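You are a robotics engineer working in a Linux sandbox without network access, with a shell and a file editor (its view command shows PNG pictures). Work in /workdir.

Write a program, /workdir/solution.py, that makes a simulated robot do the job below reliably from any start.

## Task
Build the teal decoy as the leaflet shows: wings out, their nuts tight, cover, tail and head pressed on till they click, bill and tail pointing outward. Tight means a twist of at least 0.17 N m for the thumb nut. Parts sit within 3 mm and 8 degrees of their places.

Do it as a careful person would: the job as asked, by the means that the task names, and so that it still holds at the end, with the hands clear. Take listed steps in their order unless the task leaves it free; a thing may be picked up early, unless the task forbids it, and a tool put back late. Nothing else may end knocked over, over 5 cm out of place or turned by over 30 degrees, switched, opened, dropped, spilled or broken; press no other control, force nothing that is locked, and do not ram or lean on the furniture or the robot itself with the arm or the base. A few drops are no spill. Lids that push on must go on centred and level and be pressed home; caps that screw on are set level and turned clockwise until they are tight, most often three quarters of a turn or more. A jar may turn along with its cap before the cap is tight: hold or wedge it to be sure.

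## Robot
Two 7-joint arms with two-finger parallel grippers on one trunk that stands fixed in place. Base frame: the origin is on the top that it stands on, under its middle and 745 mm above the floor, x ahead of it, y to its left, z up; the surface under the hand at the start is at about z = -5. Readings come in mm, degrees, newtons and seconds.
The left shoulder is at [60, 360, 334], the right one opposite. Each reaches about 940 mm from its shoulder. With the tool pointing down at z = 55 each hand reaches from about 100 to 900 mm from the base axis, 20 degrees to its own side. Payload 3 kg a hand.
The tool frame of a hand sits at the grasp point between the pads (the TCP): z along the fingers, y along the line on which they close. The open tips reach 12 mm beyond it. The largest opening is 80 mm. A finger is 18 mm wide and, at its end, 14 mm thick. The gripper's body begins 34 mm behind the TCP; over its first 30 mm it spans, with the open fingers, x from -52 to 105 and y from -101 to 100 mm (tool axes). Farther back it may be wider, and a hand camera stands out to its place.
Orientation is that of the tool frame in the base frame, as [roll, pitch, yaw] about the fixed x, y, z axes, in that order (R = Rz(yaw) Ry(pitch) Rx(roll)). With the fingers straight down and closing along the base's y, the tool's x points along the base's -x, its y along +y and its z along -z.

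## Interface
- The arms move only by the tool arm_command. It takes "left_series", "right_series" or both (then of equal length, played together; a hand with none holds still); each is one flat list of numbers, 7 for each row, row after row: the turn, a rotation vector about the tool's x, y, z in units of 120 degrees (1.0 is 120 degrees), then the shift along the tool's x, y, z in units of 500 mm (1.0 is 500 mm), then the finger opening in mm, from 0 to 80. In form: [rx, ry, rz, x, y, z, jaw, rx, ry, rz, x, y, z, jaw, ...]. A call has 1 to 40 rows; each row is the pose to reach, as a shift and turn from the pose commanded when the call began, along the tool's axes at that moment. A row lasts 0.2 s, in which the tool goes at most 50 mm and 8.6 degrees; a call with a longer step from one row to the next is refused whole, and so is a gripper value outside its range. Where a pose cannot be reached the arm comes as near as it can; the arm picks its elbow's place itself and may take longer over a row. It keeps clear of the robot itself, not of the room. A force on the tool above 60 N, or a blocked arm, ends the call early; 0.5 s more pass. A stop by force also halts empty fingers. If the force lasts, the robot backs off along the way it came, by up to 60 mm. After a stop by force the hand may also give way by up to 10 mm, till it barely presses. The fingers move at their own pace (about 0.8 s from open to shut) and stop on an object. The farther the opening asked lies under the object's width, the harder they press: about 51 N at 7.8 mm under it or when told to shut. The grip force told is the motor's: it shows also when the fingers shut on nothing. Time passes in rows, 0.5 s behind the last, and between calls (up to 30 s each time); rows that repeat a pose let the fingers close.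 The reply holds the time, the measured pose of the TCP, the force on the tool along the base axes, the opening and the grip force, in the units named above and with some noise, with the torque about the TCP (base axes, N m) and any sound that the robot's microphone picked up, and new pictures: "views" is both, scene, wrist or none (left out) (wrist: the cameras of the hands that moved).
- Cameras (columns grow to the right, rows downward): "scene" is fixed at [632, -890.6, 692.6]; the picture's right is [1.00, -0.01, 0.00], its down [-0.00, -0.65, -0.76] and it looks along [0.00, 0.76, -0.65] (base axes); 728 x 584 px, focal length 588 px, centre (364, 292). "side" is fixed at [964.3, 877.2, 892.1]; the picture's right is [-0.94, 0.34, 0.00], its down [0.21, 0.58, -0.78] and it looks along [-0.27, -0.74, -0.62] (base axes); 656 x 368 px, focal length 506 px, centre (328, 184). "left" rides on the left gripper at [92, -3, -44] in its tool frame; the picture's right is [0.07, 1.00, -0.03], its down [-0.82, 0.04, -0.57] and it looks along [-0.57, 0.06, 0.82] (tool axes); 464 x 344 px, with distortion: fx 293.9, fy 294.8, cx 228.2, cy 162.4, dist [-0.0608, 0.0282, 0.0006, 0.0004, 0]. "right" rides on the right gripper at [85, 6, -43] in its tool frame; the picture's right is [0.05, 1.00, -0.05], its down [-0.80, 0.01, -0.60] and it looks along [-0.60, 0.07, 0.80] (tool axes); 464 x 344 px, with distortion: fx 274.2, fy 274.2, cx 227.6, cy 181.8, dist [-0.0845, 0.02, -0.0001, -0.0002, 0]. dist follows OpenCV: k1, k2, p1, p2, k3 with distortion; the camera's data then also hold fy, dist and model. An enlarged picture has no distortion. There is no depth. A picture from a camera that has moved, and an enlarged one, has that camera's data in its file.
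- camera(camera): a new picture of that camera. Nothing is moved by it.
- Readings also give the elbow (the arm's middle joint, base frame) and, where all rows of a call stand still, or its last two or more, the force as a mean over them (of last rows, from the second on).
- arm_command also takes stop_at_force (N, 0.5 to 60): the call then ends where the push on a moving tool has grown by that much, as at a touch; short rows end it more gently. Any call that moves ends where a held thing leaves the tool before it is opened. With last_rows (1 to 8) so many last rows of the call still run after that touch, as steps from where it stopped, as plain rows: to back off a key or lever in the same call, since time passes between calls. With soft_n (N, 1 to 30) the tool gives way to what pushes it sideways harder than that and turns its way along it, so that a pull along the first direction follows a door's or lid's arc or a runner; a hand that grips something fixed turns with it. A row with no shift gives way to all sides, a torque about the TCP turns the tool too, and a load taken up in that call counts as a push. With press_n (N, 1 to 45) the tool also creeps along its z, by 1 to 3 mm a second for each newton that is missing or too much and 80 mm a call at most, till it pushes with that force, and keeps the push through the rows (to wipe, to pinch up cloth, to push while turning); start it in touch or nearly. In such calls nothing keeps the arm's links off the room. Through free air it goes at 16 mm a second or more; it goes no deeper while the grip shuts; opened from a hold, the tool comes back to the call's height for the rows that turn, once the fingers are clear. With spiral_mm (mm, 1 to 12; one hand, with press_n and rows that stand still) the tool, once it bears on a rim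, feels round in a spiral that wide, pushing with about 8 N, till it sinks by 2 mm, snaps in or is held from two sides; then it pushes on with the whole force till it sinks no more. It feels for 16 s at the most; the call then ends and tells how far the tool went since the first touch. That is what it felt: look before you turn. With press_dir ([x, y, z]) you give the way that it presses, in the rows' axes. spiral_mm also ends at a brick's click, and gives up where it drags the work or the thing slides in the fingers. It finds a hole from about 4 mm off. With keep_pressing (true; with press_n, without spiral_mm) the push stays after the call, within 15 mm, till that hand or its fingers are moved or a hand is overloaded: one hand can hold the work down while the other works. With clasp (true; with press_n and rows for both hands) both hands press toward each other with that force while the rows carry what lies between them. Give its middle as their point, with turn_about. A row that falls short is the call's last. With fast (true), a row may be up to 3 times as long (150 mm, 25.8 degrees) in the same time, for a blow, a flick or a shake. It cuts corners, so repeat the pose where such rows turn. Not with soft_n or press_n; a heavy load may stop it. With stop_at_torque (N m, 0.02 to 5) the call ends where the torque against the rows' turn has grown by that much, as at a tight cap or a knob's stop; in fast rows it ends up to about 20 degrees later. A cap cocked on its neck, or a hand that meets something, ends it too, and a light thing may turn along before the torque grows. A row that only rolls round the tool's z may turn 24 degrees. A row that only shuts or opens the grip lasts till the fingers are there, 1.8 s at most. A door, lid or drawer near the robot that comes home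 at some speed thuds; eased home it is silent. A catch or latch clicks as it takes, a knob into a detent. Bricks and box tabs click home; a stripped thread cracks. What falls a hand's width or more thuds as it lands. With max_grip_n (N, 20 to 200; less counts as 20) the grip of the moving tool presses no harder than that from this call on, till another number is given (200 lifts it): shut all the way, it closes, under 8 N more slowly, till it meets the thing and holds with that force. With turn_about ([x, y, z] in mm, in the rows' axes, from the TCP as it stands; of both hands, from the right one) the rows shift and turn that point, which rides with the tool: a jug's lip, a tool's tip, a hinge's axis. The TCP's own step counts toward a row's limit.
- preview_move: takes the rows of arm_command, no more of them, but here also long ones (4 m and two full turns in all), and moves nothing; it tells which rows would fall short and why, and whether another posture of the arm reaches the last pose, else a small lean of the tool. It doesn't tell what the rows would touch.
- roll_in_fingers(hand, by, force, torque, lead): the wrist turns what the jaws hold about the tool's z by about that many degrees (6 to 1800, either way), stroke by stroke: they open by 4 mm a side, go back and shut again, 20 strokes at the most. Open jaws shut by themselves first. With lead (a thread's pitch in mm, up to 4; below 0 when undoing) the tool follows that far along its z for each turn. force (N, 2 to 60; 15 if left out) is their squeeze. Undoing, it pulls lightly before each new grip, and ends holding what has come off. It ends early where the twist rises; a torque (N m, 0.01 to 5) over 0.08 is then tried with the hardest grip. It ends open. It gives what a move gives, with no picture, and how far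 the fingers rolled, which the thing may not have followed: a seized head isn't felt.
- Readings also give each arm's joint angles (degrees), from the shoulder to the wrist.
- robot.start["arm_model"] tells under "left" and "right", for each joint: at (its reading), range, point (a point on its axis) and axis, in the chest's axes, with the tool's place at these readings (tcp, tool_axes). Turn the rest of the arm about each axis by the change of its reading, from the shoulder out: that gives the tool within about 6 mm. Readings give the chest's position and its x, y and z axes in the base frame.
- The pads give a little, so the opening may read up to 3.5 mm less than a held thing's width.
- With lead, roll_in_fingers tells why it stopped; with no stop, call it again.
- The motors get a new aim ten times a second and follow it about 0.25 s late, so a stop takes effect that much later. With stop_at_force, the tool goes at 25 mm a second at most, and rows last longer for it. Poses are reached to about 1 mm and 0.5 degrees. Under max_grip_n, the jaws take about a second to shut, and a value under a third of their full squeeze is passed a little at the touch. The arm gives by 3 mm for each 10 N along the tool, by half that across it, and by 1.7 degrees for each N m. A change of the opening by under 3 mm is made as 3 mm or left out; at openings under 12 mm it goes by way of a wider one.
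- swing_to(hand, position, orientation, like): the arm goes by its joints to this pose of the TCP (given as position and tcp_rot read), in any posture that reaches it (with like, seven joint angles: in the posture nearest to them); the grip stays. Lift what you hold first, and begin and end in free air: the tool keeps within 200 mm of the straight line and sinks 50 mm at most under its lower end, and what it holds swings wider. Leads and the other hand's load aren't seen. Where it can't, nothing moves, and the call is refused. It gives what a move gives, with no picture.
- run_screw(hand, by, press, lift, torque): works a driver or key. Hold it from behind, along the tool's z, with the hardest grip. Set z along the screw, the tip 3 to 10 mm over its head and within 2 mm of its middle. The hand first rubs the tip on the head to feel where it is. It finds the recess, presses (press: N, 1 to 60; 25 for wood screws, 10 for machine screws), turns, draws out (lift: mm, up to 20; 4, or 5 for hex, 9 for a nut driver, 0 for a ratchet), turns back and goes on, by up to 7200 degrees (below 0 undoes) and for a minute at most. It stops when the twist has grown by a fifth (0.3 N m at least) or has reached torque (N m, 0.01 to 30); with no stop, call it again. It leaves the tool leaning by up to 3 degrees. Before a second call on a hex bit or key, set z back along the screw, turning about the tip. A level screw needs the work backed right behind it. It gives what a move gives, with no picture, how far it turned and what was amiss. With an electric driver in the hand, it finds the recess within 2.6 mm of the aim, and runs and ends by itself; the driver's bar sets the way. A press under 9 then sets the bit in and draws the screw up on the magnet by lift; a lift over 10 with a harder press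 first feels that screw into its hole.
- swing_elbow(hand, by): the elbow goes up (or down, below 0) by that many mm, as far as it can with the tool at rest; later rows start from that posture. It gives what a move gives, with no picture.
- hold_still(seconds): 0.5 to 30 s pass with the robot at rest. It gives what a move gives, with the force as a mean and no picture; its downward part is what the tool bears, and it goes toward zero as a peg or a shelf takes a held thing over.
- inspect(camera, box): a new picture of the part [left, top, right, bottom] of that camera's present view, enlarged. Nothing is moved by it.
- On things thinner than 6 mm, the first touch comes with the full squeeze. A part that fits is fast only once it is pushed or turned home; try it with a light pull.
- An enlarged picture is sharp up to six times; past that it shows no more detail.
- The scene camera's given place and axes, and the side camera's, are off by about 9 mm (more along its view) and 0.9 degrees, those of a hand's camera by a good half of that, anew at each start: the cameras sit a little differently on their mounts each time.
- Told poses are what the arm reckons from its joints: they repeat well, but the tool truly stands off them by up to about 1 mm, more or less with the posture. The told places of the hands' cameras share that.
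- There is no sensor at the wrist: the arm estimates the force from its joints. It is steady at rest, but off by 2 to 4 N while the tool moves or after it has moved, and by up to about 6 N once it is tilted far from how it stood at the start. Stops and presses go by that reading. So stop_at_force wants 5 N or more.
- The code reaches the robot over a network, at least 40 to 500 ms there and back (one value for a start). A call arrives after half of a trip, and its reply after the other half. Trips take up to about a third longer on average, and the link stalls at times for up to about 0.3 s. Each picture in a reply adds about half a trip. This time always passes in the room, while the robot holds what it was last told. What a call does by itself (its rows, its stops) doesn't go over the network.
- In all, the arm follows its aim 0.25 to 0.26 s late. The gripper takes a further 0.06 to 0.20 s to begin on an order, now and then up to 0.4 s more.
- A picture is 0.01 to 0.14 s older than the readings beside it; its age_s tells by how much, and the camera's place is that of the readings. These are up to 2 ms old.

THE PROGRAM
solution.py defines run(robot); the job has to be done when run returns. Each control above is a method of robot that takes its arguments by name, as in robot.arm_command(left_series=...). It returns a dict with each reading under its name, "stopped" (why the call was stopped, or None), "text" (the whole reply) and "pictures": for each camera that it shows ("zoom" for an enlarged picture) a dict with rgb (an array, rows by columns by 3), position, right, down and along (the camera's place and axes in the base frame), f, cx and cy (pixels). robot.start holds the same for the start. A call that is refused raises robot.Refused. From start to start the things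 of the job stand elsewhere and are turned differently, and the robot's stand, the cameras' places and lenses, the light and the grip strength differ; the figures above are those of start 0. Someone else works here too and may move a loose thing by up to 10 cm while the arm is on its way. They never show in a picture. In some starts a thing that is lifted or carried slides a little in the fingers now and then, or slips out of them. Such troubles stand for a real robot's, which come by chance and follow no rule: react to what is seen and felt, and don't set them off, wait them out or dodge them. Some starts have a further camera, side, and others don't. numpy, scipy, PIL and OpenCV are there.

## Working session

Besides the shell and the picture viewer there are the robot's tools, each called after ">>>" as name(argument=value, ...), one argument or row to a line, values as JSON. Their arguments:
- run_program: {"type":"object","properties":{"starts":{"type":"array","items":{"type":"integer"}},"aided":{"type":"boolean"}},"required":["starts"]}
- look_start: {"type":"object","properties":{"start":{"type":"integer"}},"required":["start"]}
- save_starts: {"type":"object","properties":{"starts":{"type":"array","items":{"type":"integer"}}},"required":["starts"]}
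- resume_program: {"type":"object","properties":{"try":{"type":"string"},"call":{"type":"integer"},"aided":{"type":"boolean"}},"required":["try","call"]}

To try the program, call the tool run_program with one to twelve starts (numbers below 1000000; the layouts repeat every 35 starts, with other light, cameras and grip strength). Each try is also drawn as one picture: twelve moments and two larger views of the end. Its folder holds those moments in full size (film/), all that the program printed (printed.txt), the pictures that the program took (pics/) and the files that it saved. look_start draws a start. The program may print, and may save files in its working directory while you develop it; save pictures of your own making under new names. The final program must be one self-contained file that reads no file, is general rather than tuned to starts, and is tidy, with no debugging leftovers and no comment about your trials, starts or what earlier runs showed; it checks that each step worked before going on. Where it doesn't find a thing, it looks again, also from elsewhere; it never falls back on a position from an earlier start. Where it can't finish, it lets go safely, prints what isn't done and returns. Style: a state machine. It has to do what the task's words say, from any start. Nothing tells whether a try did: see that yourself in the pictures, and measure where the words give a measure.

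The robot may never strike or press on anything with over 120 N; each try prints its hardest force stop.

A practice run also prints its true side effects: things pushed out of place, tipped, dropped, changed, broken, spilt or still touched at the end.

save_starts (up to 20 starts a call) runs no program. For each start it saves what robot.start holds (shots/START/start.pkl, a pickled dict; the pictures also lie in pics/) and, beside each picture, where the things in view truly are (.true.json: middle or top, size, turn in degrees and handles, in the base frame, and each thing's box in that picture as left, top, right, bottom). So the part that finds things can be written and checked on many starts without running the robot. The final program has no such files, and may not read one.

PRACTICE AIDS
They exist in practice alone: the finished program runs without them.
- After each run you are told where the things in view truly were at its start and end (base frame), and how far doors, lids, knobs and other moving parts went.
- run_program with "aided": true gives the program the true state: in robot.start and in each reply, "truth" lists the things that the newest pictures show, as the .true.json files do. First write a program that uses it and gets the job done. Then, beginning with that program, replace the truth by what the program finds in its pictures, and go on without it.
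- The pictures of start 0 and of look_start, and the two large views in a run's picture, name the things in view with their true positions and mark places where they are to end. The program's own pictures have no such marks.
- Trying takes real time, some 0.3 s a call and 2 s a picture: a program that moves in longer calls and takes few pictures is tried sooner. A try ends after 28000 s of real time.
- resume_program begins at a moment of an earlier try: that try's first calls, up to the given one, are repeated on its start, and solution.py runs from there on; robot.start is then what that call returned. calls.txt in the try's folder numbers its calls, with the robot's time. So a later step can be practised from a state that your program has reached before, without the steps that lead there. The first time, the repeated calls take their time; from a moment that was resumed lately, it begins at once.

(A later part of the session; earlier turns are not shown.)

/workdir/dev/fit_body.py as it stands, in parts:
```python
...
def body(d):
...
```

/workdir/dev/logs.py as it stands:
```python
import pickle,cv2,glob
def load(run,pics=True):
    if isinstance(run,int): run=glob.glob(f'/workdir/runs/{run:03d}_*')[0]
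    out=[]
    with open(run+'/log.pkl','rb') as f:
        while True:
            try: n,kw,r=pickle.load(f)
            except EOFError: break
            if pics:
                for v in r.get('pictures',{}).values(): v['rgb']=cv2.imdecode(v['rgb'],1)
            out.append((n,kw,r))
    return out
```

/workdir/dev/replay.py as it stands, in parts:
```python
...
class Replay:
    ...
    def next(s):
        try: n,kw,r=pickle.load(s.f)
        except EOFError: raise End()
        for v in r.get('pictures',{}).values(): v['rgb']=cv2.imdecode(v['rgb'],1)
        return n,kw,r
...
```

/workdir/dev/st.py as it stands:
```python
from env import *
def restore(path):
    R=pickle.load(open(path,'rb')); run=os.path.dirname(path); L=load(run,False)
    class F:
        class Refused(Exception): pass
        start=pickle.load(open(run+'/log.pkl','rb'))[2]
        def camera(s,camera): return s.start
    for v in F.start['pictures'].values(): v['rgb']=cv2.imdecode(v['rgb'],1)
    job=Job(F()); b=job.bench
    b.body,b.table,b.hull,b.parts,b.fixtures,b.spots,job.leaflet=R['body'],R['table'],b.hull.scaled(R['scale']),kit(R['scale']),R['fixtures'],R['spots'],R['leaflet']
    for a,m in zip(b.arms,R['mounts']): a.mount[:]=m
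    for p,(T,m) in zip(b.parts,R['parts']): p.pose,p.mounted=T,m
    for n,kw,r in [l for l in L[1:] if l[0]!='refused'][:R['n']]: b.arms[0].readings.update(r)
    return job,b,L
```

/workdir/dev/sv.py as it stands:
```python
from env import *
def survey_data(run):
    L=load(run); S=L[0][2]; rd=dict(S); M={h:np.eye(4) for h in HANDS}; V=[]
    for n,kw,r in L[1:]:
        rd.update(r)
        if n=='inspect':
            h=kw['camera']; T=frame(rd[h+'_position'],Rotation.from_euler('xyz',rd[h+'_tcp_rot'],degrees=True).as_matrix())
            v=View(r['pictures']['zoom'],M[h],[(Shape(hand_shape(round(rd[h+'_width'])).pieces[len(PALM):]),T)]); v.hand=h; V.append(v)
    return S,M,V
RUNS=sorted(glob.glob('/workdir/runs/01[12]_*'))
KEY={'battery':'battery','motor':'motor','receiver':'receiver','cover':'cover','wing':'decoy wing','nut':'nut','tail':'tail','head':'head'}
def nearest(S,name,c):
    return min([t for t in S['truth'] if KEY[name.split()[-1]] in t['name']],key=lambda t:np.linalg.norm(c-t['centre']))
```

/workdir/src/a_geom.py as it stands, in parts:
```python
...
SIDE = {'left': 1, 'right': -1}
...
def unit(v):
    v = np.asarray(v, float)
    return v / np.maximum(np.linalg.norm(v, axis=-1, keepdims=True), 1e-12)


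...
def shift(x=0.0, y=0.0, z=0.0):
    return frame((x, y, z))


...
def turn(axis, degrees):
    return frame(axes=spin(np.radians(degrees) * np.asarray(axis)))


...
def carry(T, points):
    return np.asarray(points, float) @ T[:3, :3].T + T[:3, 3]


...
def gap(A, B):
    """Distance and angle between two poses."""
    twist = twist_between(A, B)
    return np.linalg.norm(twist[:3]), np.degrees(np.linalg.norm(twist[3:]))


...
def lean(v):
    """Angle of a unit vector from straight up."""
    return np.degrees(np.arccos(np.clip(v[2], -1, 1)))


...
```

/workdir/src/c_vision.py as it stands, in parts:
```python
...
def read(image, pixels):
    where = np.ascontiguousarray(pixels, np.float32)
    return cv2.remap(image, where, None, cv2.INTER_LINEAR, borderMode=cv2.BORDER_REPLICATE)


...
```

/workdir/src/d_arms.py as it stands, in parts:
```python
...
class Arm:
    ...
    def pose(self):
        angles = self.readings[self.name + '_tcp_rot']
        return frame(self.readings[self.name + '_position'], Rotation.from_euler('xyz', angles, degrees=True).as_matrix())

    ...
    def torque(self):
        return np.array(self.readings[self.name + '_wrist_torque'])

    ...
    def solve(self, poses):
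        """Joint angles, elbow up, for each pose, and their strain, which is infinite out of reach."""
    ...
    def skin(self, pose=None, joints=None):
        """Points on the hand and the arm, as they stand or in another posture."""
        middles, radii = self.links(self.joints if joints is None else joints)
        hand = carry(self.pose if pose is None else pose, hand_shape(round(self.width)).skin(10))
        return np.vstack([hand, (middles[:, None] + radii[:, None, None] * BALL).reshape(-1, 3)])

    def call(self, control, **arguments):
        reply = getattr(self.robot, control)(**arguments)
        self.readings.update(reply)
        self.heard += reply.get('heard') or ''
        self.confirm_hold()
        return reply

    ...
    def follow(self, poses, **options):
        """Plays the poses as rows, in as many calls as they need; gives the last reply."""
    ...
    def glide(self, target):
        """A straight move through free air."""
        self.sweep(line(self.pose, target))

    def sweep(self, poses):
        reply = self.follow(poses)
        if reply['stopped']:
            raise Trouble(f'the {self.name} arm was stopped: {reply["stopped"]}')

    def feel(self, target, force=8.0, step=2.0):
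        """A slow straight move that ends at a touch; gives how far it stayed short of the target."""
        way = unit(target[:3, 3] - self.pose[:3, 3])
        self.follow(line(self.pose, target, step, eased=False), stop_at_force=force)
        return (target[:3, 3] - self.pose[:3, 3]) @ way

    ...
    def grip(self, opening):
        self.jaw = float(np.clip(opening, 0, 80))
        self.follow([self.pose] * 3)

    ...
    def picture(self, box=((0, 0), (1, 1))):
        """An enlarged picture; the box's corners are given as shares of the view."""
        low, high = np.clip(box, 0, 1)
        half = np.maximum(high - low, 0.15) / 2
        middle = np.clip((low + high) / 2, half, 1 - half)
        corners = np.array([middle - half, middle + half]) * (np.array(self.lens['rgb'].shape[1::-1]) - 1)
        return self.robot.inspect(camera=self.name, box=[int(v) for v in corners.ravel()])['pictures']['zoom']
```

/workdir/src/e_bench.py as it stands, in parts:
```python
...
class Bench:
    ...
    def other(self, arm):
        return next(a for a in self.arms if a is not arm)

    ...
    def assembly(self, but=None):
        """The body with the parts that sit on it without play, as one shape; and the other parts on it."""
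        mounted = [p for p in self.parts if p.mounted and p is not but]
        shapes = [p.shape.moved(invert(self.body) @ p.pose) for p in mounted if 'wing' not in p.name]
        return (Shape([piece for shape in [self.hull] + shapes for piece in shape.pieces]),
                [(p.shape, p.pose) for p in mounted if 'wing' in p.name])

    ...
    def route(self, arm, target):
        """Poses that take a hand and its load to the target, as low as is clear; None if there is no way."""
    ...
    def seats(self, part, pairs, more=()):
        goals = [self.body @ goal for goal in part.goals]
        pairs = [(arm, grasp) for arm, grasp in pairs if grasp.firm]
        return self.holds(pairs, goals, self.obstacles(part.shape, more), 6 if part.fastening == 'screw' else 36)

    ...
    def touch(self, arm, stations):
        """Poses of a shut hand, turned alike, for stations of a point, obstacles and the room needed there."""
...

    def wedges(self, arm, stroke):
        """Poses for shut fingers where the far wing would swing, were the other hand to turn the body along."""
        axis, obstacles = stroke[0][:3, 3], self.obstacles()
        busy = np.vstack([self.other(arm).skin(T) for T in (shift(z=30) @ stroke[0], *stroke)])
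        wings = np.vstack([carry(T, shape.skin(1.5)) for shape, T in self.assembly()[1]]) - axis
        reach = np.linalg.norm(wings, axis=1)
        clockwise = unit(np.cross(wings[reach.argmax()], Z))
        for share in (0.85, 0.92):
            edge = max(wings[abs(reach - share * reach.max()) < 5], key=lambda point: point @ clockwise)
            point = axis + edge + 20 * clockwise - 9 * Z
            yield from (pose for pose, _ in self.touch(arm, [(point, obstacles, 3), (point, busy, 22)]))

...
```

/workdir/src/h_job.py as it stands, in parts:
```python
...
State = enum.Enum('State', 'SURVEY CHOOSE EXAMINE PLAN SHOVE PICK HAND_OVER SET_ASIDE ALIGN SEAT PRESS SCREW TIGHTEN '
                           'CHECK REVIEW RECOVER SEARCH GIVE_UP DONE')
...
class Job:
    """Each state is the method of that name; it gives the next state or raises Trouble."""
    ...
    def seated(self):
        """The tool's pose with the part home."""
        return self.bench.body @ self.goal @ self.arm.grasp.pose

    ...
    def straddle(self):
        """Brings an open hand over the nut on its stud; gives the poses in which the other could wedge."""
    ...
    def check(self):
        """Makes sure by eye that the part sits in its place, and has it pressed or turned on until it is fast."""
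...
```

```bash
cd /workdir && cat > dev/t21.py <<'E'
import sys,glob,os,re; sys.path.insert(0,'dev')
from logs import load
import numpy as np
def nut(r,h):
    if 'truth' not in r: return ''
    P=np.array(r[h+'_position']); B=[t for t in r['truth'] if 'body' in t['name']]; N=[t for t in r['truth'] if 'nut' in t['name']]
    if not B or not N: return ''
    t=min(N,key=lambda t:np.linalg.norm(P-t['centre']))
    return 'nutz %.0f yaw %d body %d'%(t['centre'][2]-B[0]['centre'][2],(t['yaw']-B[0]['yaw'])%360,B[0]['yaw'])
for run in sys.argv[1:]:
  for run in sorted(glob.glob('runs/'+run+'*')):
    if not os.path.exists(run+'/log.pkl'): continue
    L=[l for l in load(run,False) if l[0]!='refused']
    for k,(n,kw,r) in enumerate(L):
        if n=='roll_in_fingers':
            h=kw['hand']; p=next(l[2] for l in L[k-1::-1] if h+'_position' in l[2])
            extra={a:b for a,b in r.items() if not a.startswith(('left','right','chest','truth','text','pictures','time'))}
            print(run[5:],k,h[0],{a:round(b,2) for a,b in kw.items() if a!='hand'},'|',nut(p,h),'->',nut(r,h),'tq',r[h+'_wrist_torque'][2],'dt %.0f'%(r['time_s']-p['time_s']),list(extra.values()))
E
python3 dev/t21.py 00 010 011 012 013 014 | cut -c1-330
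```

```text
014_start14 253 r {'by': 1800, 'torque': 0.22, 'lead': 1.0} | nutz 48 yaw 298 body -106 -> nutz 45 yaw 290 body -108 tq -0.02 dt 63 [None, 1090.0, 7]
014_start14 254 r {'by': 1800, 'torque': 0.22, 'lead': 1.0} | nutz 45 yaw 290 body -108 -> nutz 43 yaw 316 body -109 tq 0.0 dt 68 ['the twist at the wrist rose to the torque asked for', 725.0, 7]
014_start14 276 r {'by': 1800, 'torque': 0.22, 'lead': 1.0} | nutz 48 yaw 127 body -109 -> nutz 45 yaw 132 body -108 tq 0.16 dt 64 [None, 1080.0, 7]
014_start14 277 r {'by': 1800, 'torque': 0.22, 'lead': 1.0} | nutz 45 yaw 132 body -108 -> nutz 43 yaw 143 body -108 tq 0.04 dt 68 ['the twist at the wrist rose to the torque asked for', 724.0, 7]
014_start20 229 r {'by': 1800, 'torque': 0.22, 'lead': 1.0} | nutz 51 yaw 167 body 95 -> nutz 49 yaw 166 body 96 tq -0.06 dt 63 [None, 1080.0, 7]
014_start20 230 r {'by': 1800, 'torque': 0.22, 'lead': 1.0} | nutz 49 yaw 166 body 96 -> nutz 46 yaw 345 body 96 tq 0.05 dt 62 [None, 900.0, 6]
014_start20 231 r {'by': 1800, 'torque': 0.22, 'lead': 1.0} | nutz 46 yaw 345 body 96 -> nutz 45 yaw 297 body 96 tq 0.05 dt 49 ['the twist at the wrist rose to the torque asked for', 448.0, 5]
014_start20 253 r {'by': 1800, 'torque': 0.22, 'lead': 1.0} | nutz 51 yaw 76 body 96 -> nutz 49 yaw 104 body 96 tq -0.06 dt 62 [None, 1050.0, 7]
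014_start20 254 r {'by': 1800, 'torque': 0.22, 'lead': 1.0} | nutz 49 yaw 104 body 96 -> nutz 46 yaw 294 body 95 tq 0.06 dt 62 [None, 890.0, 6]
014_start20 255 r {'by': 1800, 'torque': 0.22, 'lead': 1.0} | nutz 46 yaw 294 body 95 -> nutz 45 yaw 207 body 94 tq 0.02 dt 70 [None, 900.0, 7]
014_start4 252 r {'by': 1800, 'torque': 0.22, 'lead': 1.0} | nutz 49 yaw 281 body -44 -> nutz 46 yaw 301 body -44 tq -0.04 dt 64 [None, 1060.0, 7]
014_start4 253 r {'by': 1800, 'torque': 0.22, 'lead': 1.0} | nutz 46 yaw 301 body -44 -> nutz 44 yaw 265 body -44 tq 0.0 dt 67 ['the twist at the wrist rose to the torque asked for', 749.0, 7]
014_start4 275 r {'by': 1800, 'torque': 0.22, 'lead': 1.0} | nutz 49 yaw 322 body -44 -> nutz 46 yaw 329 body -43 tq -0.07 dt 63 [None, 1070.0, 7]
014_start4 276 r {'by': 1800, 'torque': 0.22, 'lead': 1.0} | nutz 46 yaw 329 body -43 -> nutz 44 yaw 302 body -43 tq -0.03 dt 69 ['the twist at the wrist rose to the torque asked for', 756.0, 7]
```

```bash
cd /workdir && python3 dev/t21.py 015 016 017 018 019 020 | cut -c1-230 | sed "s/'force': 18, 'lead': 1.0//" | awk 'NR<=75'; python3 - <<'E'
import sys; sys.path.insert(0,'dev')
from logs import load
L=[l for l in load('runs/014_start20',False) if l[0]!='refused']
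for k in (231,255): print(L[k][2]['text'][:900].split('truth')[0]); print('--')
E
grep -n "SCREW" -A12 runs/014_start20/out.txt | tail -30 | cut -c1-200
```

```text
019_start14 271 r {'by': 1800, } | nutz 48 yaw 300 body -107 -> nutz 45 yaw 295 body -108 tq 0.12 dt 63 [None, 1090.0, 7]
019_start14 273 r {'by': np.float64(713.22), } | nutz 45 yaw 295 body -108 -> nutz 43 yaw 319 body -108 tq 0.08 dt 51 [None, 713.0, 5]
019_start14 311 r {'by': np.float64(1794.35), } | nutz 48 yaw 128 body -108 -> nutz 45 yaw 130 body -108 tq 0.01 dt 63 [None, 1080.0, 7]
019_start14 313 r {'by': np.float64(714.35), } | nutz 45 yaw 130 body -108 -> nutz 43 yaw 147 body -107 tq -0.1 dt 50 [None, 714.0, 5]
019_start2 311 r {'by': 1800, } | nutz 50 yaw 216 body 1 -> nutz 47 yaw 223 body 1 tq 0.2 dt 63 [None, 1070.0, 7]
019_start2 313 r {'by': np.float64(917.68), } | nutz 47 yaw 223 body 1 -> nutz 44 yaw 45 body 1 tq 0.08 dt 61 [None, 900.0, 6]
019_start2 429 r {'by': 1800, } | nutz 50 yaw 278 body 2 -> nutz 47 yaw 272 body 2 tq 0.09 dt 65 [None, 1090.0, 7]
019_start2 431 r {'by': np.float64(928.14), } | nutz 47 yaw 272 body 2 -> nutz 44 yaw 107 body 1 tq 0.12 dt 62 [None, 900.0, 6]
019_start20 242 r {'by': 1800, } | nutz 51 yaw 155 body 95 -> nutz 49 yaw 143 body 96 tq 0.05 dt 64 [None, 1090.0, 7]
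019_start20 244 r {'by': np.float64(1305.71), } | nutz 49 yaw 143 body 96 -> nutz 46 yaw 330 body 96 tq 0.02 dt 60 [None, 890.0, 6]
019_start20 246 r {'by': np.float64(415.71), } | nutz 46 yaw 330 body 96 -> nutz 45 yaw 287 body 96 tq -0.01 dt 38 [None, 416.0, 4]
019_start20 288 r {'by': 1800, } | nutz 51 yaw 87 body 95 -> nutz 49 yaw 122 body 95 tq -0.01 dt 64 [None, 1050.0, 7]
019_start20 290 r {'by': np.float64(1388.09), } | nutz 49 yaw 122 body 95 -> nutz 46 yaw 303 body 95 tq 0.07 dt 63 [None, 900.0, 6]
019_start20 292 r {'by': np.float64(488.09), } | nutz 46 yaw 303 body 95 -> nutz 45 yaw 217 body 95 tq 0.04 dt 39 [None, 488.0, 4]
019_start8 298 l {'by': 1800, } | nutz 52 yaw 120 body -93 -> nutz 49 yaw 130 body -93 tq -0.01 dt 62 [None, 1070.0, 7]
019_start8 300 l {'by': np.float64(1573.72), } | nutz 49 yaw 130 body -93 -> nutz 47 yaw 309 body -93 tq -0.18 dt 62 [None, 900.0, 6]
019_start8 302 l {'by': np.float64(673.72), } | nutz 47 yaw 309 body -93 -> nutz 45 yaw 11 body -92 tq -0.24 dt 50 [None, 674.0, 5]
019_start8 325 l {'by': 252.0, } | nutz 45 yaw 10 body -90 -> nutz 45 yaw 10 body -82 tq -0.02 dt 34 ['the grip shut on nothing', 30.0, 2]
019_start8 386 r {'by': 1800, } | nutz 52 yaw 85 body -78 -> nutz 50 yaw 114 body -77 tq 0.07 dt 63 [None, 1050.0, 7]
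019_start8 388 r {'by': np.float64(1640.98), } | nutz 50 yaw 114 body -77 -> nutz 47 yaw 296 body -77 tq 0.14 dt 61 [None, 900.0, 6]
019_start8 390 r {'by': np.float64(740.98), } | nutz 47 yaw 296 body -77 -> nutz 45 yaw 334 body -77 tq 0.14 dt 60 [None, 741.0, 6]
020_start14 266 r {'by': 1800, } | nutz 48 yaw 301 body -107 -> nutz 45 yaw 296 body -108 tq 0.08 dt 63 [None, 1090.0, 7]
020_start14 268 r {'by': np.float64(818.64), } | nutz 45 yaw 296 body -108 -> nutz 43 yaw 315 body -122 tq -0.1 dt 76 [None, 786.0, 8]
020_start14 318 r {'by': 360.0, } | nutz 43 yaw 313 body -124 -> nutz 43 yaw 312 body -22 tq 0.01 dt 53 [None, 360.0, 8]
020_start14 459 r {'by': 1800, } | nutz 48 yaw 47 body -30 -> nutz 45 yaw 32 body -29 tq 0.05 dt 63 [None, 1090.0, 7]
020_start14 461 r {'by': np.float64(880.89), } | nutz 45 yaw 32 body -29 -> nutz 43 yaw 60 body -29 tq 0.08 dt 84 ['it turns too hard, or the strokes slip, at about 0.36 N m', 788.0, 9]
020_start14 497 r {'by': 360.0, } | nutz 43 yaw 58 body -29 -> nutz 43 yaw 58 body -32 tq -0.06 dt 29 ['it turns too hard, or the strokes slip, at about 0.40 N m', 44.0, 4]
020_start14 565 r {'by': 360.0, } | nutz 43 yaw 55 body -34 -> nutz 43 yaw 55 body -40 tq -0.16 dt 29 ['it turns too hard, or the strokes slip, at about 0.39 N m', 78.0, 4]
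020_start14 619 r {'by': 360.0, } | nutz 43 yaw 53 body -41 -> nutz 43 yaw 53 body -40 tq 0.11 dt 31 ['it turns too hard, or the strokes slip, at about 0.40 N m', 84.0, 4]
020_start22 306 r {'by': 1800, } | nutz 48 yaw 269 body -168 -> nutz 46 yaw 284 body -170 tq 0.34 dt 63 [None, 1070.0, 7]
020_start22 308 r {'by': np.float64(1060.91), } | nutz 46 yaw 284 body -170 -> nutz 44 yaw 266 body 138 tq 0.17 dt 80 [None, 833.0, 8]
020_start22 310 r {'by': np.float64(227.91), } | nutz 44 yaw 266 body 138 -> nutz 44 yaw 260 body -18 tq 0.34 dt 36 [None, 228.0, 5]
020_start22 453 r {'by': 1800, } | nutz 48 yaw 126 body -23 -> nutz 46 yaw 133 body -23 tq 0.36 dt 63 [None, 1070.0, 7]
020_start22 455 r {'by': np.float64(1029.01), } | nutz 46 yaw 133 body -23 -> nutz 44 yaw 117 body -60 tq 0.37 dt 77 [None, 787.0, 8]
020_start22 457 r {'by': np.float64(242.01), } | nutz 44 yaw 117 body -60 -> nutz 44 yaw 115 body 174 tq 0.34 dt 36 [None, 242.0, 5]
020_start22 539 l {'by': 360.0, } | nutz 44 yaw 99 body 171 -> nutz 44 yaw 99 body -46 tq 0.02 dt 37 [None, 360.0, 5]
020_start7 259 l {'by': 1800, } | nutz 49 yaw 157 body 19 -> nutz 46 yaw 155 body 20 tq -0.08 dt 63 [None, 1080.0, 7]
020_start7 261 l {'by': np.float64(1330.39), } | nutz 46 yaw 155 body 20 -> nutz 44 yaw 336 body 20 tq -0.06 dt 61 [None, 900.0, 6]
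020_start7 263 l {'by': np.float64(430.39), } | nutz 44 yaw 336 body 20 -> nutz 43 yaw 80 body 18 tq -0.22 dt 38 [None, 430.0, 4]
020_start7 299 l {'by': 360.0, } | nutz 43 yaw 75 body 16 -> nutz 43 yaw 74 body -5 tq -0.13 dt 43 ['the grip shut on nothing', 191.0, 6]
020_start7 393 r {'by': 1800, } | nutz 49 yaw 36 body -7 -> nutz 46 yaw 24 body -7 tq -0.02 dt 64 [None, 1090.0, 7]
020_start7 395 r {'by': np.float64(1323.67), } | nutz 46 yaw 24 body -7 -> nutz 44 yaw 212 body -7 tq -0.05 dt 61 [None, 890.0, 6]
020_start7 397 r {'by': np.float64(433.67), } | nutz 44 yaw 212 body -7 -> nutz 43 yaw 317 body -6 tq 0.01 dt 44 ['it turns too hard, or the strokes slip, at about 0.38 N m', 310.0, 5]
020_start7 433 r {'by': 360.0, } | nutz 43 yaw 316 body -8 -> nutz 43 yaw 313 body -74 tq -0.09 dt 37 [None, 360.0, 5]
020_start7 505 r {'by': 360.0, } | nutz 43 yaw 311 body -74 -> nutz 43 yaw 311 body -75 tq -0.07 dt 44 [None, 360.0, 5]
time_s: 733.3
left_position: [539.1, 236.7, 278.7]
left_tcp_rot: [173.9, 34.4, 94.2]
left_ft_force: [-1.4, -0.3, -0.2]
left_mean force: [-1.46, -0.37, -0.31]
left_wrist_torque: [0.08, -0.09, 0.14]
left_width: 33.4
left_finger_force: 0.1
left_joint angles: [14.3, -8.7, -6.9, 141.3, 48.0, 43.8, -111.2]
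left_elbow: [94.9, 360.9, 658.9]
right_position: [584.9, 38.4, 99.3]
right_tcp_rot: [-179.9, -0.6, -179.7]
right_ft_force: [0.1, 1.2, -0.7]
right_mean force: [0.17, 1.3, -0.62]
right_wrist_torque: [-0.14, 0.06, 0.05]
right_width: 37.2
right_finger_force: 0.0
right_joint angles: [33.2, 36.8, 4.3, 101.4, -3.5, 42.4, 38.9]
right_elbow: [270.1, -214.9, 537.9]
chest position: [-0.1, -0.0, 334.0]
chest axes: [[1.0, 0.0, 0.0], [0.0, 1.0, 0.0], [0.0, 0.0, 1.0]]
fingers rolled: 448.0
strokes: 5
stopped: the twist at the wrist rose to the torque asked for
--
time_s: 976.4
left_position: [763.5, 227.1, 279.5]
left_tcp_rot: [174.1, 34.8, 53.9]
left_ft_force: [-3.9, 1.1, -1.1]
left_mean force: [-3.95, 1.19, -1.18]
left_wrist_torque: [-0.2, -0.27, 0.19]
left_width: 33.4
left_finger_force: 0.1
left_joint angles: [-6.9, 45.0, 14.7, 62.7, 22.3, 87.1, -123.3]
left_elbow: [339.9, 373.0, 501.0]
right_position: [673.2, 45.3, 99.1]
right_tcp_rot: [-179.7, 0.1, 99.4]
right_ft_force: [-1.1, 0.7, -0.4]
right_mean force: [-1.2, 0.72, -0.29]
right_wrist_torque: [-0.02, -0.07, 0.02]
right_width: 37.2
right_finger_force: 0.1
right_joint angles: [43.0, 50.4, -12.8, 78.0, 12.3, 53.2, 107.8]
right_elbow: [287.9, -171.9, 474.0]
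chest position: [-0.1, -0.0, 334.0]
chest axes: [[1.0, 0.0, 0.0], [0.0, 1.0, 0.0], [0.0, 0.0, 1.0]]
fingers rolled: 900.0
strokes: 7
--
```

```bash
cd /workdir && cat dev/build.py; cat dev/logwrap.py; ls dev; ls runs/020_start22/state_* runs/020_start7/state_*; grep -n "nut" runs/020_start22/out.txt | head -20 | cut -c1-120; python3 - <<'E'
import sys; sys.path.insert(0,'dev')
from logs import load
for run in ('020_start22','020_start7','020_start14'):
  L=[l for l in load('runs/'+run,False) if l[0]!='refused']
  for k,(n,kw,r) in enumerate(L):
    if n=='roll_in_fingers':
        h=kw['hand']; p=next(l[2] for l in L[k-1::-1] if h+'_position' in l[2]); print(h[0],p[h+'_joint angles'][6],r[h+'_joint angles'][6],'dz %.1f'%(r[h+'_position'][2]-p[h+'_position'][2]),r['fingers rolled'],end=' | ')
E
```

```text
import glob,sys,base64,zlib
s=''.join(open(f).read() for f in sorted(glob.glob('/workdir/src/*.py')))
A=sys.argv[1:]
if not A: s=''.join(l for l in s.splitlines(True) if not l.rstrip().endswith('# DEV'))
else:
    st=[a for a in A if a.endswith('.pkl')]
    s+='\n\nimport pickle, base64, zlib\n_RESUME = '+('pickle.loads(zlib.decompress(base64.b64decode(%r)))'%base64.b64encode(zlib.compress(open(st[0],'rb').read())) if st else 'None')+'\n'
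    for f in A:
        if f not in st: s+='\n\n'+open(f'/workdir/dev/{f}.py').read()
compile(s,'solution.py','exec')
open('/workdir/solution.py','w').write(s); print(len(s.splitlines()),'lines')
# ---- development wrapper ----
import pickle as _pickle, time as _time, sys as _sys
np.set_printoptions(precision=2, suppress=True, linewidth=200, legacy='1.25')
class _Log:
    def __init__(s, robot):
        s._r = robot; s.start = robot.start; s.Refused = robot.Refused
        s._f = open('log.pkl', 'wb'); s.n = 0; s.t = 0; s._put('start', {}, robot.start)
    def _put(s, name, kw, r):
        q = dict(r); q['pictures'] = {k: dict(v, rgb=cv2.imencode('.png', v['rgb'])[1]) for k, v in r.get('pictures', {}).items()}
        _pickle.dump((name, kw, q), s._f); s._f.flush()
    def __getattr__(s, name):
        def call(**kw):
            try: r = getattr(s._r, name)(**kw)
            except s.Refused as e: s._put('refused', kw, {'text': str(e)}); raise
            s.n += 1; s._put(name, kw, r); s.t = r.get('time_s', s.t)
            if name not in ('inspect', 'camera'):
                extra = [l for l in r['text'].splitlines() if not l.startswith(('left_', 'right_', 'time_s', 'chest', 'left joints allow', 'right joints allow'))]
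                if extra: print('      [%d %s]' % (s.n, name), ' | '.join(extra)[:330])
            return r
        return call
def _traced(name):
    f = getattr(Job, name)
    def g(self):
        print('%s %s  #%d t=%.0f' % (name.upper(), self.part.name if self.part else '', self.robot.n, self.robot.t))
        b = self.bench
        if name == 'choose':
            _pickle.dump(dict(model={k: b.arms[0].readings[k] for k in ('arm_model', 'chest position', 'chest axes')}, mounts=[a.mount for a in b.arms], body=b.body, table=b.table, scale=b.hull.radius / body_shape().radius,
                parts=[(p.pose, p.mounted) for p in b.parts], fixtures=b.fixtures, spots=b.spots, leaflet=self.leaflet, n=self.robot.n), open('state_%d.pkl' % self.robot.n, 'wb'))
        if name == 'survey' and _RESUME:
            R = _RESUME; b.body, b.table, b.hull, b.parts, b.fixtures, b.spots, self.leaflet = R['body'], R['table'], b.hull.scaled(R['scale']), kit(R['scale']), R['fixtures'], R['spots'], R['leaflet']
            for a, m in zip(b.arms, R['mounts']): a.mount[:] = m
            for p, (T, m) in zip(b.parts, R['parts']): p.pose, p.mounted = T, m
            return State.CHOOSE
        return f(self)
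    setattr(Job, name, g)
for _s in State:
    if hasattr(Job, _s.name.lower()): _traced(_s.name.lower())
_run = run
def run(robot):
    log = _Log(robot)
    if _RESUME: log.start = {**_RESUME['model'], **robot.start}; log.n = _RESUME['n']
    t = _time.time()
    out = _sys.stdout; _sys.stdout = open('out.txt', 'w', buffering=1)
    try:
        _run(log)
    finally:
        _sys.stdout = out; L = open('out.txt').readlines()
        print('troubles %d | %s | real %.0f cpu %.0f' % (sum(l.startswith('Trouble') for l in L), L[-1].strip()[-200:], _time.time() - t, _time.process_time()))
build.py
collect.py
data.py
dims.py
env.py
exp_nut.py
fit_body.py
fit_parts.py
handpic.py
iktest.py
lib0.py
logs.py
logwrap.py
montage.py
nuts.py
replay.py
st.py
sub.py
sv.py
t1.py
t10.py
t11.py
t12.py
t13.py
t14.py
t15.py
t16.py
t17.py
t18.py
t2.py
t20.py
t21.py
t3.py
t4.py
t5.py
t6.py
t7.py
t8.py
t9.py
tab.py
tab2.py
runs/020_start22/state_106.pkl
runs/020_start22/state_139.pkl
runs/020_start22/state_165.pkl
runs/020_start22/state_192.pkl
runs/020_start22/state_208.pkl
runs/020_start22/state_222.pkl
runs/020_start22/state_236.pkl
runs/020_start22/state_265.pkl
runs/020_start22/state_288.pkl
runs/020_start22/state_384.pkl
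runs/020_start22/state_435.pkl
runs/020_start22/state_582.pkl
runs/020_start22/state_616.pkl
runs/020_start22/state_658.pkl
runs/020_start22/state_68.pkl
runs/020_start22/state_92.pkl
runs/020_start7/state_111.pkl
runs/020_start7/state_134.pkl
runs/020_start7/state_165.pkl
runs/020_start7/state_179.pkl
runs/020_start7/state_202.pkl
runs/020_start7/state_227.pkl
runs/020_start7/state_373.pkl
runs/020_start7/state_538.pkl
runs/020_start7/state_592.pkl
runs/020_start7/state_644.pkl
runs/020_start7/state_65.pkl
runs/020_start7/state_696.pkl
runs/020_start7/state_749.pkl
runs/020_start7/state_801.pkl
runs/020_start7/state_853.pkl
runs/020_start7/state_88.pkl
runs/020_start7/state_906.pkl
runs/020_start7/state_958.pkl
11:   found right nut 0.64 [ 686.72 -165.59   14.59] 1
12:   found left nut 0.60 [ 696.34 -279.43   14.38] 2
187:EXAMINE right nut  #288 t=785
189:PLAN right nut  #292 t=796
191:PICK right nut  #292 t=796
195:ALIGN right nut  #298 t=809
199:SEAT right nut  #303 t=822
202:SCREW right nut  #305 t=832
209:CHECK right nut  #311 t=1014
213:RECOVER right nut  #315 t=1023
215:CHECK right nut  #322 t=1047
219:TIGHTEN right nut  #329 t=1072
222:The right nut took a twist of 0.14 N m.
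223:CHECK right nut  #359 t=1130
227:TIGHTEN right nut  #363 t=1140
230:The right nut took a twist of 0.32 N m.
231:CHECK right nut  #380 t=1174
235:CHOOSE right nut  #384 t=1183
236:EXAMINE left nut  #384 t=1183
239:Trouble: the left nut is not where it was
r -28.9 118.7 dz -4.0 1070.0 | r 119.0 -43.5 dz -3.3 833.0 | r -43.6 53.6 dz 0.6 228.0 | r -26.8 119.0 dz -3.3 1070.0 | r 119.3 19.2 dz -2.8 787.0 | r 19.2 -38.1 dz -0.7 242.0 | l -41.7 -42.0 dz 0.9 360.0 | l -34.0 -190.8 dz -2.8 1080.0 | l -191.0 -190.8 dz -3.6 900.0 | l -190.9 -92.1 dz 0.0 430.0 | l -25.6 -89.2 dz -2.9 191.0 | r -42.6 118.4 dz -4.3 1090.0 | r 117.5 117.4 dz -3.6 890.0 | r 117.4 -33.5 dz -1.6 310.0 | r -46.0 -49.0 dz 0.4 360.0 | r 16.4 13.7 dz -1.3 360.0 | r -64.1 119.1 dz -2.9 1090.0 | r 119.2 17.2 dz -1.3 786.0 | r -92.5 17.5 dz -1.2 360.0 | r -35.8 118.7 dz -2.4 1090.0 | r 117.9 -83.8 dz -2.0 788.0 | r -20.2 -33.4 dz -0.4 44.0 | r -55.4 -36.7 dz -0.5 78.0 | r -29.6 -114.1 dz -0.4 84.0 | 
```

```bash
cd /workdir && cat dev/t18.py dev/env.py dev/t14.py; cat dev/sub.py
```

```text
from st import *
job,b,L=restore('runs/019_start7/state_396.pkl'); p=b.parts[3]; t=time.time(); print(b.in_the_way(p),time.time()-t); s=b.plan_shove(p); print(time.time()-t,s and (s[0].name,s[2][:3,3],s[3][:3,3],lean(-s[2][:3,2])))
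# bracing on all layouts
for st in range(35):
    job=Job(Fake(st)); b=job.bench; tb=[t for t in truth(st) if 'body' in t['name']][0]; b.table=tb['foot_top_z'][0]
    b.body=shift(*tb['centre'][:2],b.table+DECK)@turn(Z,tb['yaw']); b.parts=KIT=globals().get('KIT') or kit(1); b.fixtures=carry(shift(290),leaflet_shape(5).skin(10))
    for p in b.parts[:8]: p.pose,p.mounted=b.body@p.goals[0],True
    out=[]
    def put(a,T,w): R=a.readings; R[a.name+'_position']=T[:3,3]; R[a.name+'_tcp_rot']=Rotation.from_matrix(T[:3,:3]).as_euler('xyz',degrees=True); R[a.name+'_joint angles']=a.solve([T])[0][0]; R[a.name+'_width']=a.jaw=w
    for p in b.parts[6:8]:
        t=time.time(); h,W=b.plan_twist(p); a=h.arm; o=b.other(a); T=h.pose@h.grasp.pose; put(a,shift(z=30)@T,36); put(o,shift(470,SIDE[o.name]*540,300)@turn(Y,180),0)
        path=next(filter(None,(b.route(o,T@shift(z=-30)) for T in W)),None); out.append('%s %d %s %.0fs'%(a.name[0],len(W),'FAIL' if not path else '%d'%lean(-path[-1][:3,2]),time.time()-t))
    print(st,out,end='; ')
import glob,pickle,sys,time,os
sys.path.insert(0,'/workdir/dev')
for _f in sorted(glob.glob('/workdir/src/*.py')): exec(compile(open(_f).read(),_f,'exec'))
from logs import load
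from montage import montage
from tab import truth
np.set_printoptions(precision=2,suppress=True,linewidth=200)
class Fake:
    class Refused(Exception): pass
    def __init__(s,start): s.start=pickle.load(open(f'/workdir/shots/{start}/start.pkl','rb'))
    def camera(s,camera): return s.start
def draw(view,items,up=2):
    im=cv2.resize((255*(view.rgb[...,::-1]/255.)**0.7).astype(np.uint8),None,fx=up,fy=up,interpolation=cv2.INTER_CUBIC)
    for sh,T in items:
        m=Match(sh,T,view,1.5,count=400)
        if not len(m.points): continue
        s=m.support(0,0.6)
        for p,k in zip(m.pixels,s): cv2.circle(im,tuple(np.rint(((p+.5)*up-.5)*8).astype(int)),8,(0,int(255*k),int(255*(1-k))),-1,cv2.LINE_AA,3)
    return im
from sv import *
cal=pickle.load(open('tmp/cal2.pkl','rb')); F=pickle.load(open('tmp/found.pkl','rb')); GR=pickle.load(open('tmp/ground.pkl','rb'))
for run in [r for r in RUNS if len(sys.argv)<2 or r.split('start')[1] in sys.argv[1:]]:
    job=Job(Fake(int(run.split('start')[1]))); b=job.bench; B,k,_=cal[run]; b.body,b.hull,b.parts,b.table=B,b.hull.scaled(k),kit(k),B[2,3]-DECK*k
    b.fixtures=np.vstack([carry(shift(290),leaflet_shape(5).skin(10)),GR[run][0]]); b.spots=GR[run][1]; S=load(run,False)[0][2]
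    for p in b.parts: p.pose=p.squared(F[run][p.name]); c=carry(p.pose,p.shape.middle); p.pose[:3,3]+=nearest(S,p.name,c)['centre']-c
    txt=[]; t0=time.time()
    for it in range(16):
        if job.choose() is State.REVIEW: break
        p=job.part; H=None if job.aside else b.plan(p,p.pose); aside=not H; H=H or b.plan_aside(p,p.pose,job.wings_to_come())
        if not H: txt.append(p.name+' FAIL'); p.pose,p.mounted=B@p.goals[0],True; continue
        d=' '.join('%s%d/%.0f'%(h.arm.name[0],lean(-(h.pose@h.grasp.pose)[:3,2]),h.room) for h in H)
        txt.append(p.name.split()[-1]+(' ASIDE ' if aside else ' ')+d); p.pose,p.mounted=H[-1].pose,not aside
    print(run[-7:],'%.0fs'%(time.time()-t0),'; '.join(txt))
def sub(p,*pairs):
    s=open(p).read()
    for a,b in zip(pairs[::2],pairs[1::2]):
        assert s.count(a)==1,(p,a,s.count(a)); s=s.replace(a,b)
    open(p,'w').write(s)
```

```bash
cd /workdir && cp -r src tmp/src_020 && python3 - <<'E'
import sys; sys.path.insert(0,'dev')
from sub import sub
s=open('src/e_bench.py').read()
i=s.index('    def wedges(')
s=s[:i]+'''    def wedges(self, hold):
        """Poses for the other hand's shut fingers where a wing would swing, were the hold to turn the body along."""
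        tool, obstacles = hold.pose @ hold.grasp.pose, self.obstacles()
        rolls = [shift(z=z) @ tool @ turn(Z, a + z) for a in range(0, 360, 60) for z in (0, 30)]
        joints = hold.arm.solve([tool])[0][0]
        busy = np.vstack([hold.arm.skin(T, joints) for T in rolls])
        wings = [carry(T, shape.skin(1.5)) - tool[:3, 3] for shape, T in self.assembly()[1]]
        for wing, share in itertools.product(sorted(wings, key=np.linalg.norm, reverse=True), (0.85, 0.92)):
            reach = np.linalg.norm(wing, axis=1)
            clockwise = unit(np.cross(wing[reach.argmax()], Z))
            edge = max(wing[abs(reach - share * reach.max()) < 5], key=lambda point: point @ clockwise)
            point = tool[:3, 3] + edge + 20 * clockwise - 9 * Z
            yield from (T for T, _ in self.touch(self.other(hold.arm), [(point, obstacles, 3), (point, busy, 22)]))

    def plan_twist(self, part):
        """A hold for turning a nut on its stud, if there is one, and poses for the other hand as a wedge."""
        best = None
        for arm in sorted(self.arms, key=lambda a: -SIDE[a.name] * (part.pose - self.body)[1, 3]):
            for hold in self.seats(part, [(arm, grasp) for grasp in part.grasps])[:1]:
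                best, wedges = best or hold, list(itertools.islice(self.wedges(hold), 6))
                if len(wedges) > 1:
                    return hold, wedges
        return best, []
'''
open('src/e_bench.py','w').write(s)
t=open('dev/t18.py').read().split('\n'); del t[1]
open('dev/t22.py','w').write('\n'.join(t).replace("'%d'%lean(-path[-1][:3,2])","'%d r%d'%(lean(-path[-1][:3,2]),np.linalg.norm((path[-1]@shift(z=42)-T)[:2,3]))").replace("for T in W","for T in W").replace(" %.0fs'%(","'%(").replace(",time.time()-t))\n    print(st","))\n    print(st"))
E
time python3 dev/t22.py
```

```text
0 ['r 6 25 r205', 'l 6 25 r206']; 1 ['l 6 0 r205', 'r 6 0 r206']; 2 ['l 6 0 r205', 'r 6 25 r206']; 3 ['r 6 25 r205', 'l 6 25 r206']; 4 ['l 2 0 r220', 'r 6 25 r206']; 5 ['r 6 25 r205', 'l 6 25 r206']; 6 ['r 6 25 r205', 'l 6 0 r206']; 7 ['l 6 25 r205', 'r 6 25 r206']; 8 ['r 6 25 r205', 'l 0 FAIL']; 9 ['r 6 0 r205', 'l 6 25 r206']; 10 ['r 6 0 r205', 'l 6 25 r206']; 11 ['r 6 0 r205', 'l 6 25 r206']; 12 ['r 0 FAIL', 'r 6 25 r206']; 13 ['l 6 45 r205', 'r 3 25 r206']; 14 ['r 5 25 r205', 'l 6 25 r206']; 15 ['r 6 25 r205', 'l 6 0 r206']; 16 ['l 6 25 r205', 'r 6 25 r206']; 17 ['l 6 0 r205', 'r 6 25 r206']; 18 ['l 3 45 r205', 'r 0 FAIL']; 19 ['r 6 0 r205', 'l 6 25 r206']; 20 ['r 0 FAIL', 'r 6 25 r206']; 21 ['r 0 FAIL', 'r 6 25 r206']; 22 ['r 6 0 r205', 'l 6 0 r206']; 23 ['r 6 25 r205', 'l 6 25 r206']; 24 ['r 6 25 r205', 'l 6 25 r206']; 25 ['r 6 25 r205', 'l 6 0 r206']; 26 ['r 0 FAIL', 'r 0 FAIL']; 27 ['l 6 0 r205', 'r 6 0 r206']; 28 ['l 6 0 r205', 'r 6 25 r206']; 29 ['r 6 25 r205', 'l 6 0 r206']; 30 ['l 2 25 r205', 'l 0 FAIL']; 31 ['l 0 FAIL', 'r 3 45 r206']; 32 ['l 6 0 r205', 'r 6 25 r206']; 33 ['r 6 0 r205', 'l 6 25 r206']; 34 ['r 6 25 r205', 'l 6 25 r206']; 
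real	1m12.492s
user	1m19.194s
sys	0m1.577s
```

```bash
cd /workdir && cp tmp/src_020/e_bench.py src/e_bench.py && cat > dev/exp.py <<'E'
def _nut(r,h):
    P=np.array(r[h+'_position']); B=[t for t in r['truth'] if 'body' in t['name']]; N=[t for t in r['truth'] if 'nut' in t['name']]
    if not B or not N: return ''
    t=min(N,key=lambda t:np.linalg.norm(P-t['centre']))
    return 'z%.0f n%d b%d tq%.2f'%(t['centre'][2]-B[0]['centre'][2],(t['yaw']-B[0]['yaw'])%360,B[0]['yaw'],r[h+'_wrist_torque'][2])
def _stroke(arm,limit,step,angle=40):
    start=arm.pose; a=arm.torque[2]; arm.grip(0); b=arm.torque[2]; f=arm.force
    r=arm.follow([arm.pose@turn(Z,x) for x in np.arange(step,angle+.1,step)],stop_at_torque=limit)
    print('  stroke lim %.2f step %d: idle %.2f grip %.2f'%(limit,step,a,b),f,'turned %.1f'%gap(start,arm.pose)[1],_nut(r,arm.name),(r['stopped'] or '')[:20])
    arm.grip(34); arm.glide(start)
def _roll(arm,**kw):
    t=arm.readings['time_s']; r=arm.call('roll_in_fingers',hand=arm.name,lead=1.0,**kw); arm.jaw=arm.width
    print('  roll',kw,r['fingers rolled'],r['strokes'],r['stopped'],_nut(r,arm.name),'dt %.0f z %.1f'%(r['time_s']-t,arm.pose[2,3])); return r
def _choose(self):
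    b=self.bench; self.part=p=b.parts[6]; self.goal=p.goals[0]; p.pose,p.mounted=b.body@self.goal,True
    self.arm=arm=min(b.arms,key=lambda a:gap(a.pose,p.pose)[0]); arm.picture()
    for lim,step in ((0.1,4),(0.1,8),(0.15,4),(0.15,8),(0.15,2),(0.2,4),(0.2,8),(0.2,2)): _stroke(arm,lim,step)
    for k in range(8):
        r=_roll(arm,by=720,force=15,torque=0.08)
        if r['stopped'] and r['fingers rolled']<100 and k>2: break
    for tq in (0.12,0.17,0.22): _roll(arm,by=45,force=15,torque=tq)
    arm.glide(shift(z=45)@arm.pose); self.check()
    wedges=self.straddle(); arm,other=self.arm,b.other(self.arm); other.grip(0)
    wedging = next(filter(None, (b.route(other, T @ shift(z=-30)) for T in wedges)), None)
    other.sweep(wedging); other.feel(wedging[-1] @ shift(z=30), 6, step=4); arm.feel(self.seated(), step=4)
    for lim in (0.15,0.2,0.25,0.3,0.35,0.4,0.5):
        for step in (2,4,8): _stroke(arm,lim,step)
    return State.DONE
Job.choose=_choose
E
python3 dev/build.py exp logwrap runs/020_start22/state_288.pkl
```

```text
1975 lines
```

>>> resume_program(
  try="020_start22",
  call=305,
  aided=true,
)

```text
start 22: the program ran to its end; ended at 1231 s after 136 calls; force stops 0; side effects: td wing port is still touched; picture: runs/021_start22/film.png
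truly, at the start (base frame, mm): teal decoy body middle [555.0, 21.0, 43.0], turned -168.0 degrees; decoy battery pack middle [634.0, 384.0, 34.0], turned 13.0 degrees; wing motor middle [689.0, 492.0, 11.0], turned -88.0 degrees; remote receiver middle [549.0, 461.0, 23.0], turned -123.0 degrees; decoy wing middle [546.0, -301.0, 14.0], turned 105.0 degrees; decoy wing middle [561.0, -188.0, 14.0], turned -121.0 degrees; back cover middle [542.0, 379.0, 17.0], turned -50.0 degrees; thumb nut middle [696.0, -280.0, 14.0], turned 88.0 degrees; thumb nut middle [687.0, -166.0, 14.0], turned 159.0 degrees; decoy tail middle [381.0, 406.0, 21.0], turned 65.0 degrees; decoy head middle [525.0, 212.0, 13.0], turned -147.0 degrees; wing board middle [590.0, -220.0, 4.0], turned 91.0 degrees; orange parts board middle [509.0, 376.0, 0.0], turned 111.0 degrees
truly, at the end (base frame, mm): teal decoy body middle [556.0, 16.0, 43.0], turned -175.0 degrees; decoy battery pack middle [584.0, 18.0, 48.0], turned -175.0 degrees; wing motor middle [548.0, 15.0, 53.0], turned -175.0 degrees; remote receiver middle [519.0, 13.0, 58.0], turned 5.0 degrees; decoy wing middle [565.0, -99.0, 73.0], turned -176.0 degrees; decoy wing middle [546.0, 131.0, 70.0], turned -175.0 degrees; back cover middle [555.0, 16.0, 70.0], turned -175.0 degrees; thumb nut middle [696.0, -280.0, 14.0], turned 88.0 degrees; thumb nut middle [568.0, -27.0, 87.0], turned 77.0 degrees; decoy tail middle [381.0, 406.0, 21.0], turned 65.0 degrees; decoy head middle [665.0, 250.0, 13.0], turned 46.0 degrees; orange parts board middle [509.0, 376.0, 0.0], turned 111.0 degrees; wing board middle [590.0, -220.0, 4.0], turned 91.0 degrees; decoy leaflet middle [167.0, -3.0, 127.0], turned 93.0 degrees
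troubles 0 | stroke lim 0.50 step 8: idle 0.37 grip 0.25 [ 1.7 -0.7  0.2] turned 39.5 z44 n253 b-176 tq0.65 | real 448 cpu 4
```

```bash
cd /workdir && grep -v "^      \[" runs/021_start22/out.txt | cut -c1-190; grep "^      \[" runs/021_start22/out.txt | grep torque | head -2
```

```text
SURVEY   #290 t=0
CHOOSE   #290 t=0
  stroke lim 0.10 step 4: idle 0.31 grip 0.32 [-1.4 -2.6  1.6] turned 5.6 z48 n264 b-168 tq0.34 stopped in row 3 (ri
  stroke lim 0.10 step 8: idle 0.32 grip 0.29 [ 0.  -2.4  0. ] turned 39.9 z48 n224 b-168 tq0.19 
  stroke lim 0.15 step 4: idle 0.25 grip 0.27 [-0.9 -2.   1.1] turned 40.1 z48 n184 b-168 tq0.13 
  stroke lim 0.15 step 8: idle 0.21 grip 0.18 [ 0.4 -2.7  0.1] turned 40.2 z48 n145 b-169 tq0.41 stopped in row 5 (ri
  stroke lim 0.15 step 2: idle 0.24 grip 0.27 [-0.3 -2.1  0.6] turned 14.5 z48 n130 b-169 tq0.25 stopped in row 9 (ri
  stroke lim 0.20 step 4: idle 0.28 grip 0.24 [ 0.6 -3.4 -0.3] turned 40.0 z48 n90 b-169 tq0.37 
  stroke lim 0.20 step 8: idle 0.08 grip 0.18 [-1.2 -1.6  0. ] turned 30.4 z48 n60 b-169 tq0.23 stopped in row 5 (ri
  stroke lim 0.20 step 2: idle 0.20 grip 0.19 [-0.5 -2.9 -1.1] turned 3.0 z48 n56 b-168 tq0.35 stopped in row 3 (ri
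  roll {'by': 720, 'force': 15, 'torque': 0.08} 720.0 6 None z46 n53 b-170 tq0.25 dt 54 z 103.7
  roll {'by': 720, 'force': 15, 'torque': 0.08} 720.0 6 None z44 n51 b-171 tq0.39 dt 57 z 101.4
  roll {'by': 720, 'force': 15, 'torque': 0.08} 129.0 3 the twist at the wrist rose to the torque asked for z44 n270 b-171 tq0.34 dt 17 z 101.5
  roll {'by': 720, 'force': 15, 'torque': 0.08} 1.0 2 the twist at the wrist rose to the torque asked for z44 n270 b-171 tq0.03 dt 12 z 101.3
  roll {'by': 45, 'force': 15, 'torque': 0.12} 16.0 2 the twist at the wrist rose to the torque asked for z44 n269 b-171 tq0.44 dt 12 z 100.9
  roll {'by': 45, 'force': 15, 'torque': 0.17} 2.0 2 the twist at the wrist rose to the torque asked for z44 n267 b-171 tq0.35 dt 13 z 100.9
  roll {'by': 45, 'force': 15, 'torque': 0.22} 45.0 1 None z44 n268 b-172 tq0.27 dt 8 z 100.8
CHECK right nut  #331 t=1069
   body merit 0.58 [-0.01 -2.57 -0.49 -0.    0.01 -3.53]
   body merit 0.64 [ 0.56  0.11 -0.13  0.01  0.02 -0.02]
   check 0.75 [-0.08 -0.13 -0.48 -0.15  0.28 -0.44]
  stroke lim 0.15 step 2: idle 0.45 grip 0.50 [-3.7 -2.9  2.3] turned 1.6 z44 n266 b-172 tq0.20 stopped in row 3 (ri
  stroke lim 0.15 step 4: idle 0.27 grip 0.17 [ 1.5 -1.1 -0.3] turned 1.2 z44 n263 b-173 tq0.34 stopped in row 2 (ri
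  stroke lim 0.15 step 8: idle 0.40 grip 0.30 [ 0.5 -1.4 -0.3] turned 1.0 z44 n258 b-171 tq0.23 stopped in row 2 (ri
  stroke lim 0.20 step 2: idle 0.36 grip 0.44 [-0.4 -1.4  1.2] turned 4.1 z44 n258 b-174 tq0.28 stopped in row 3 (ri
  stroke lim 0.20 step 4: idle 0.37 grip 0.52 [-1.7 -1.9  1.8] turned 1.2 z44 n258 b-172 tq0.42 stopped in row 2 (ri
  stroke lim 0.20 step 8: idle 0.44 grip 0.54 [-1.9 -3.1 -1.2] turned 6.3 z44 n257 b-171 tq0.28 stopped in row 3 (ri
  stroke lim 0.25 step 2: idle 0.19 grip 0.11 [-0.5 -0.5 -0.3] turned 3.8 z44 n258 b-174 tq0.15 stopped in row 3 (ri
  stroke lim 0.25 step 4: idle 0.29 grip 0.24 [-0.5 -1.1 -1.2] turned 4.1 z44 n257 b-173 tq0.39 stopped in row 3 (ri
  stroke lim 0.25 step 8: idle 0.52 grip 0.64 [-2.2 -3.6  1. ] turned 39.8 z44 n257 b-175 tq0.50 
  stroke lim 0.30 step 2: idle 0.33 grip 0.34 [-0.6 -1.7  0. ] turned 2.9 z44 n257 b-174 tq0.23 stopped in row 3 (ri
  stroke lim 0.30 step 4: idle 0.31 grip 0.42 [-2.2 -3.3  2.1] turned 4.5 z44 n257 b-173 tq-0.02 stopped in row 3 (ri
  stroke lim 0.30 step 8: idle 0.46 grip 0.57 [-0.5 -2.1  1.7] turned 39.5 z44 n256 b-175 tq0.71 
  stroke lim 0.35 step 2: idle 0.37 grip 0.32 [-1.4 -4.1 -1.4] turned 5.4 z44 n256 b-174 tq0.49 stopped in row 4 (ri
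  stroke lim 0.35 step 4: idle 0.38 grip 0.39 [ 0.7 -1.7 -0.8] turned 9.7 z44 n256 b-174 tq0.46 stopped in row 3 (ri
  stroke lim 0.35 step 8: idle 0.24 grip 0.16 [ 0.5 -1.2  0.2] turned 7.4 z44 n256 b-171 tq0.36 stopped in row 3 (ri
  stroke lim 0.40 step 2: idle 0.39 grip 0.37 [ 0.7 -3.8  1.5] turned 11.7 z44 n256 b-175 tq0.28 stopped in row 7 (ri
  stroke lim 0.40 step 4: idle 0.34 grip 0.34 [-1.1 -1.9  1.6] turned 11.3 z44 n255 b-175 tq0.33 stopped in row 4 (ri
  stroke lim 0.40 step 8: idle 0.40 grip 0.26 [ 0.3 -0.1  0.2] turned 7.4 z44 n255 b-172 tq0.24 stopped in row 3 (ri
  stroke lim 0.50 step 2: idle 0.29 grip 0.43 [-1.  -3.6  0.1] turned 39.5 z44 n253 b-175 tq0.41 
  stroke lim 0.50 step 4: idle 0.28 grip 0.35 [-1.6 -1.4 -0.8] turned 39.6 z44 n253 b-176 tq0.55 
  stroke lim 0.50 step 8: idle 0.37 grip 0.25 [ 1.7 -0.7  0.2] turned 39.5 z44 n253 b-176 tq0.65 
      [293 arm_command] stopped in row 3 (right hand): the torque grew by the amount asked; the commanded pose is now the measured one
      [305 arm_command] stopped in row 5 (right hand): the torque grew by the amount asked; the commanded pose is now the measured one
```

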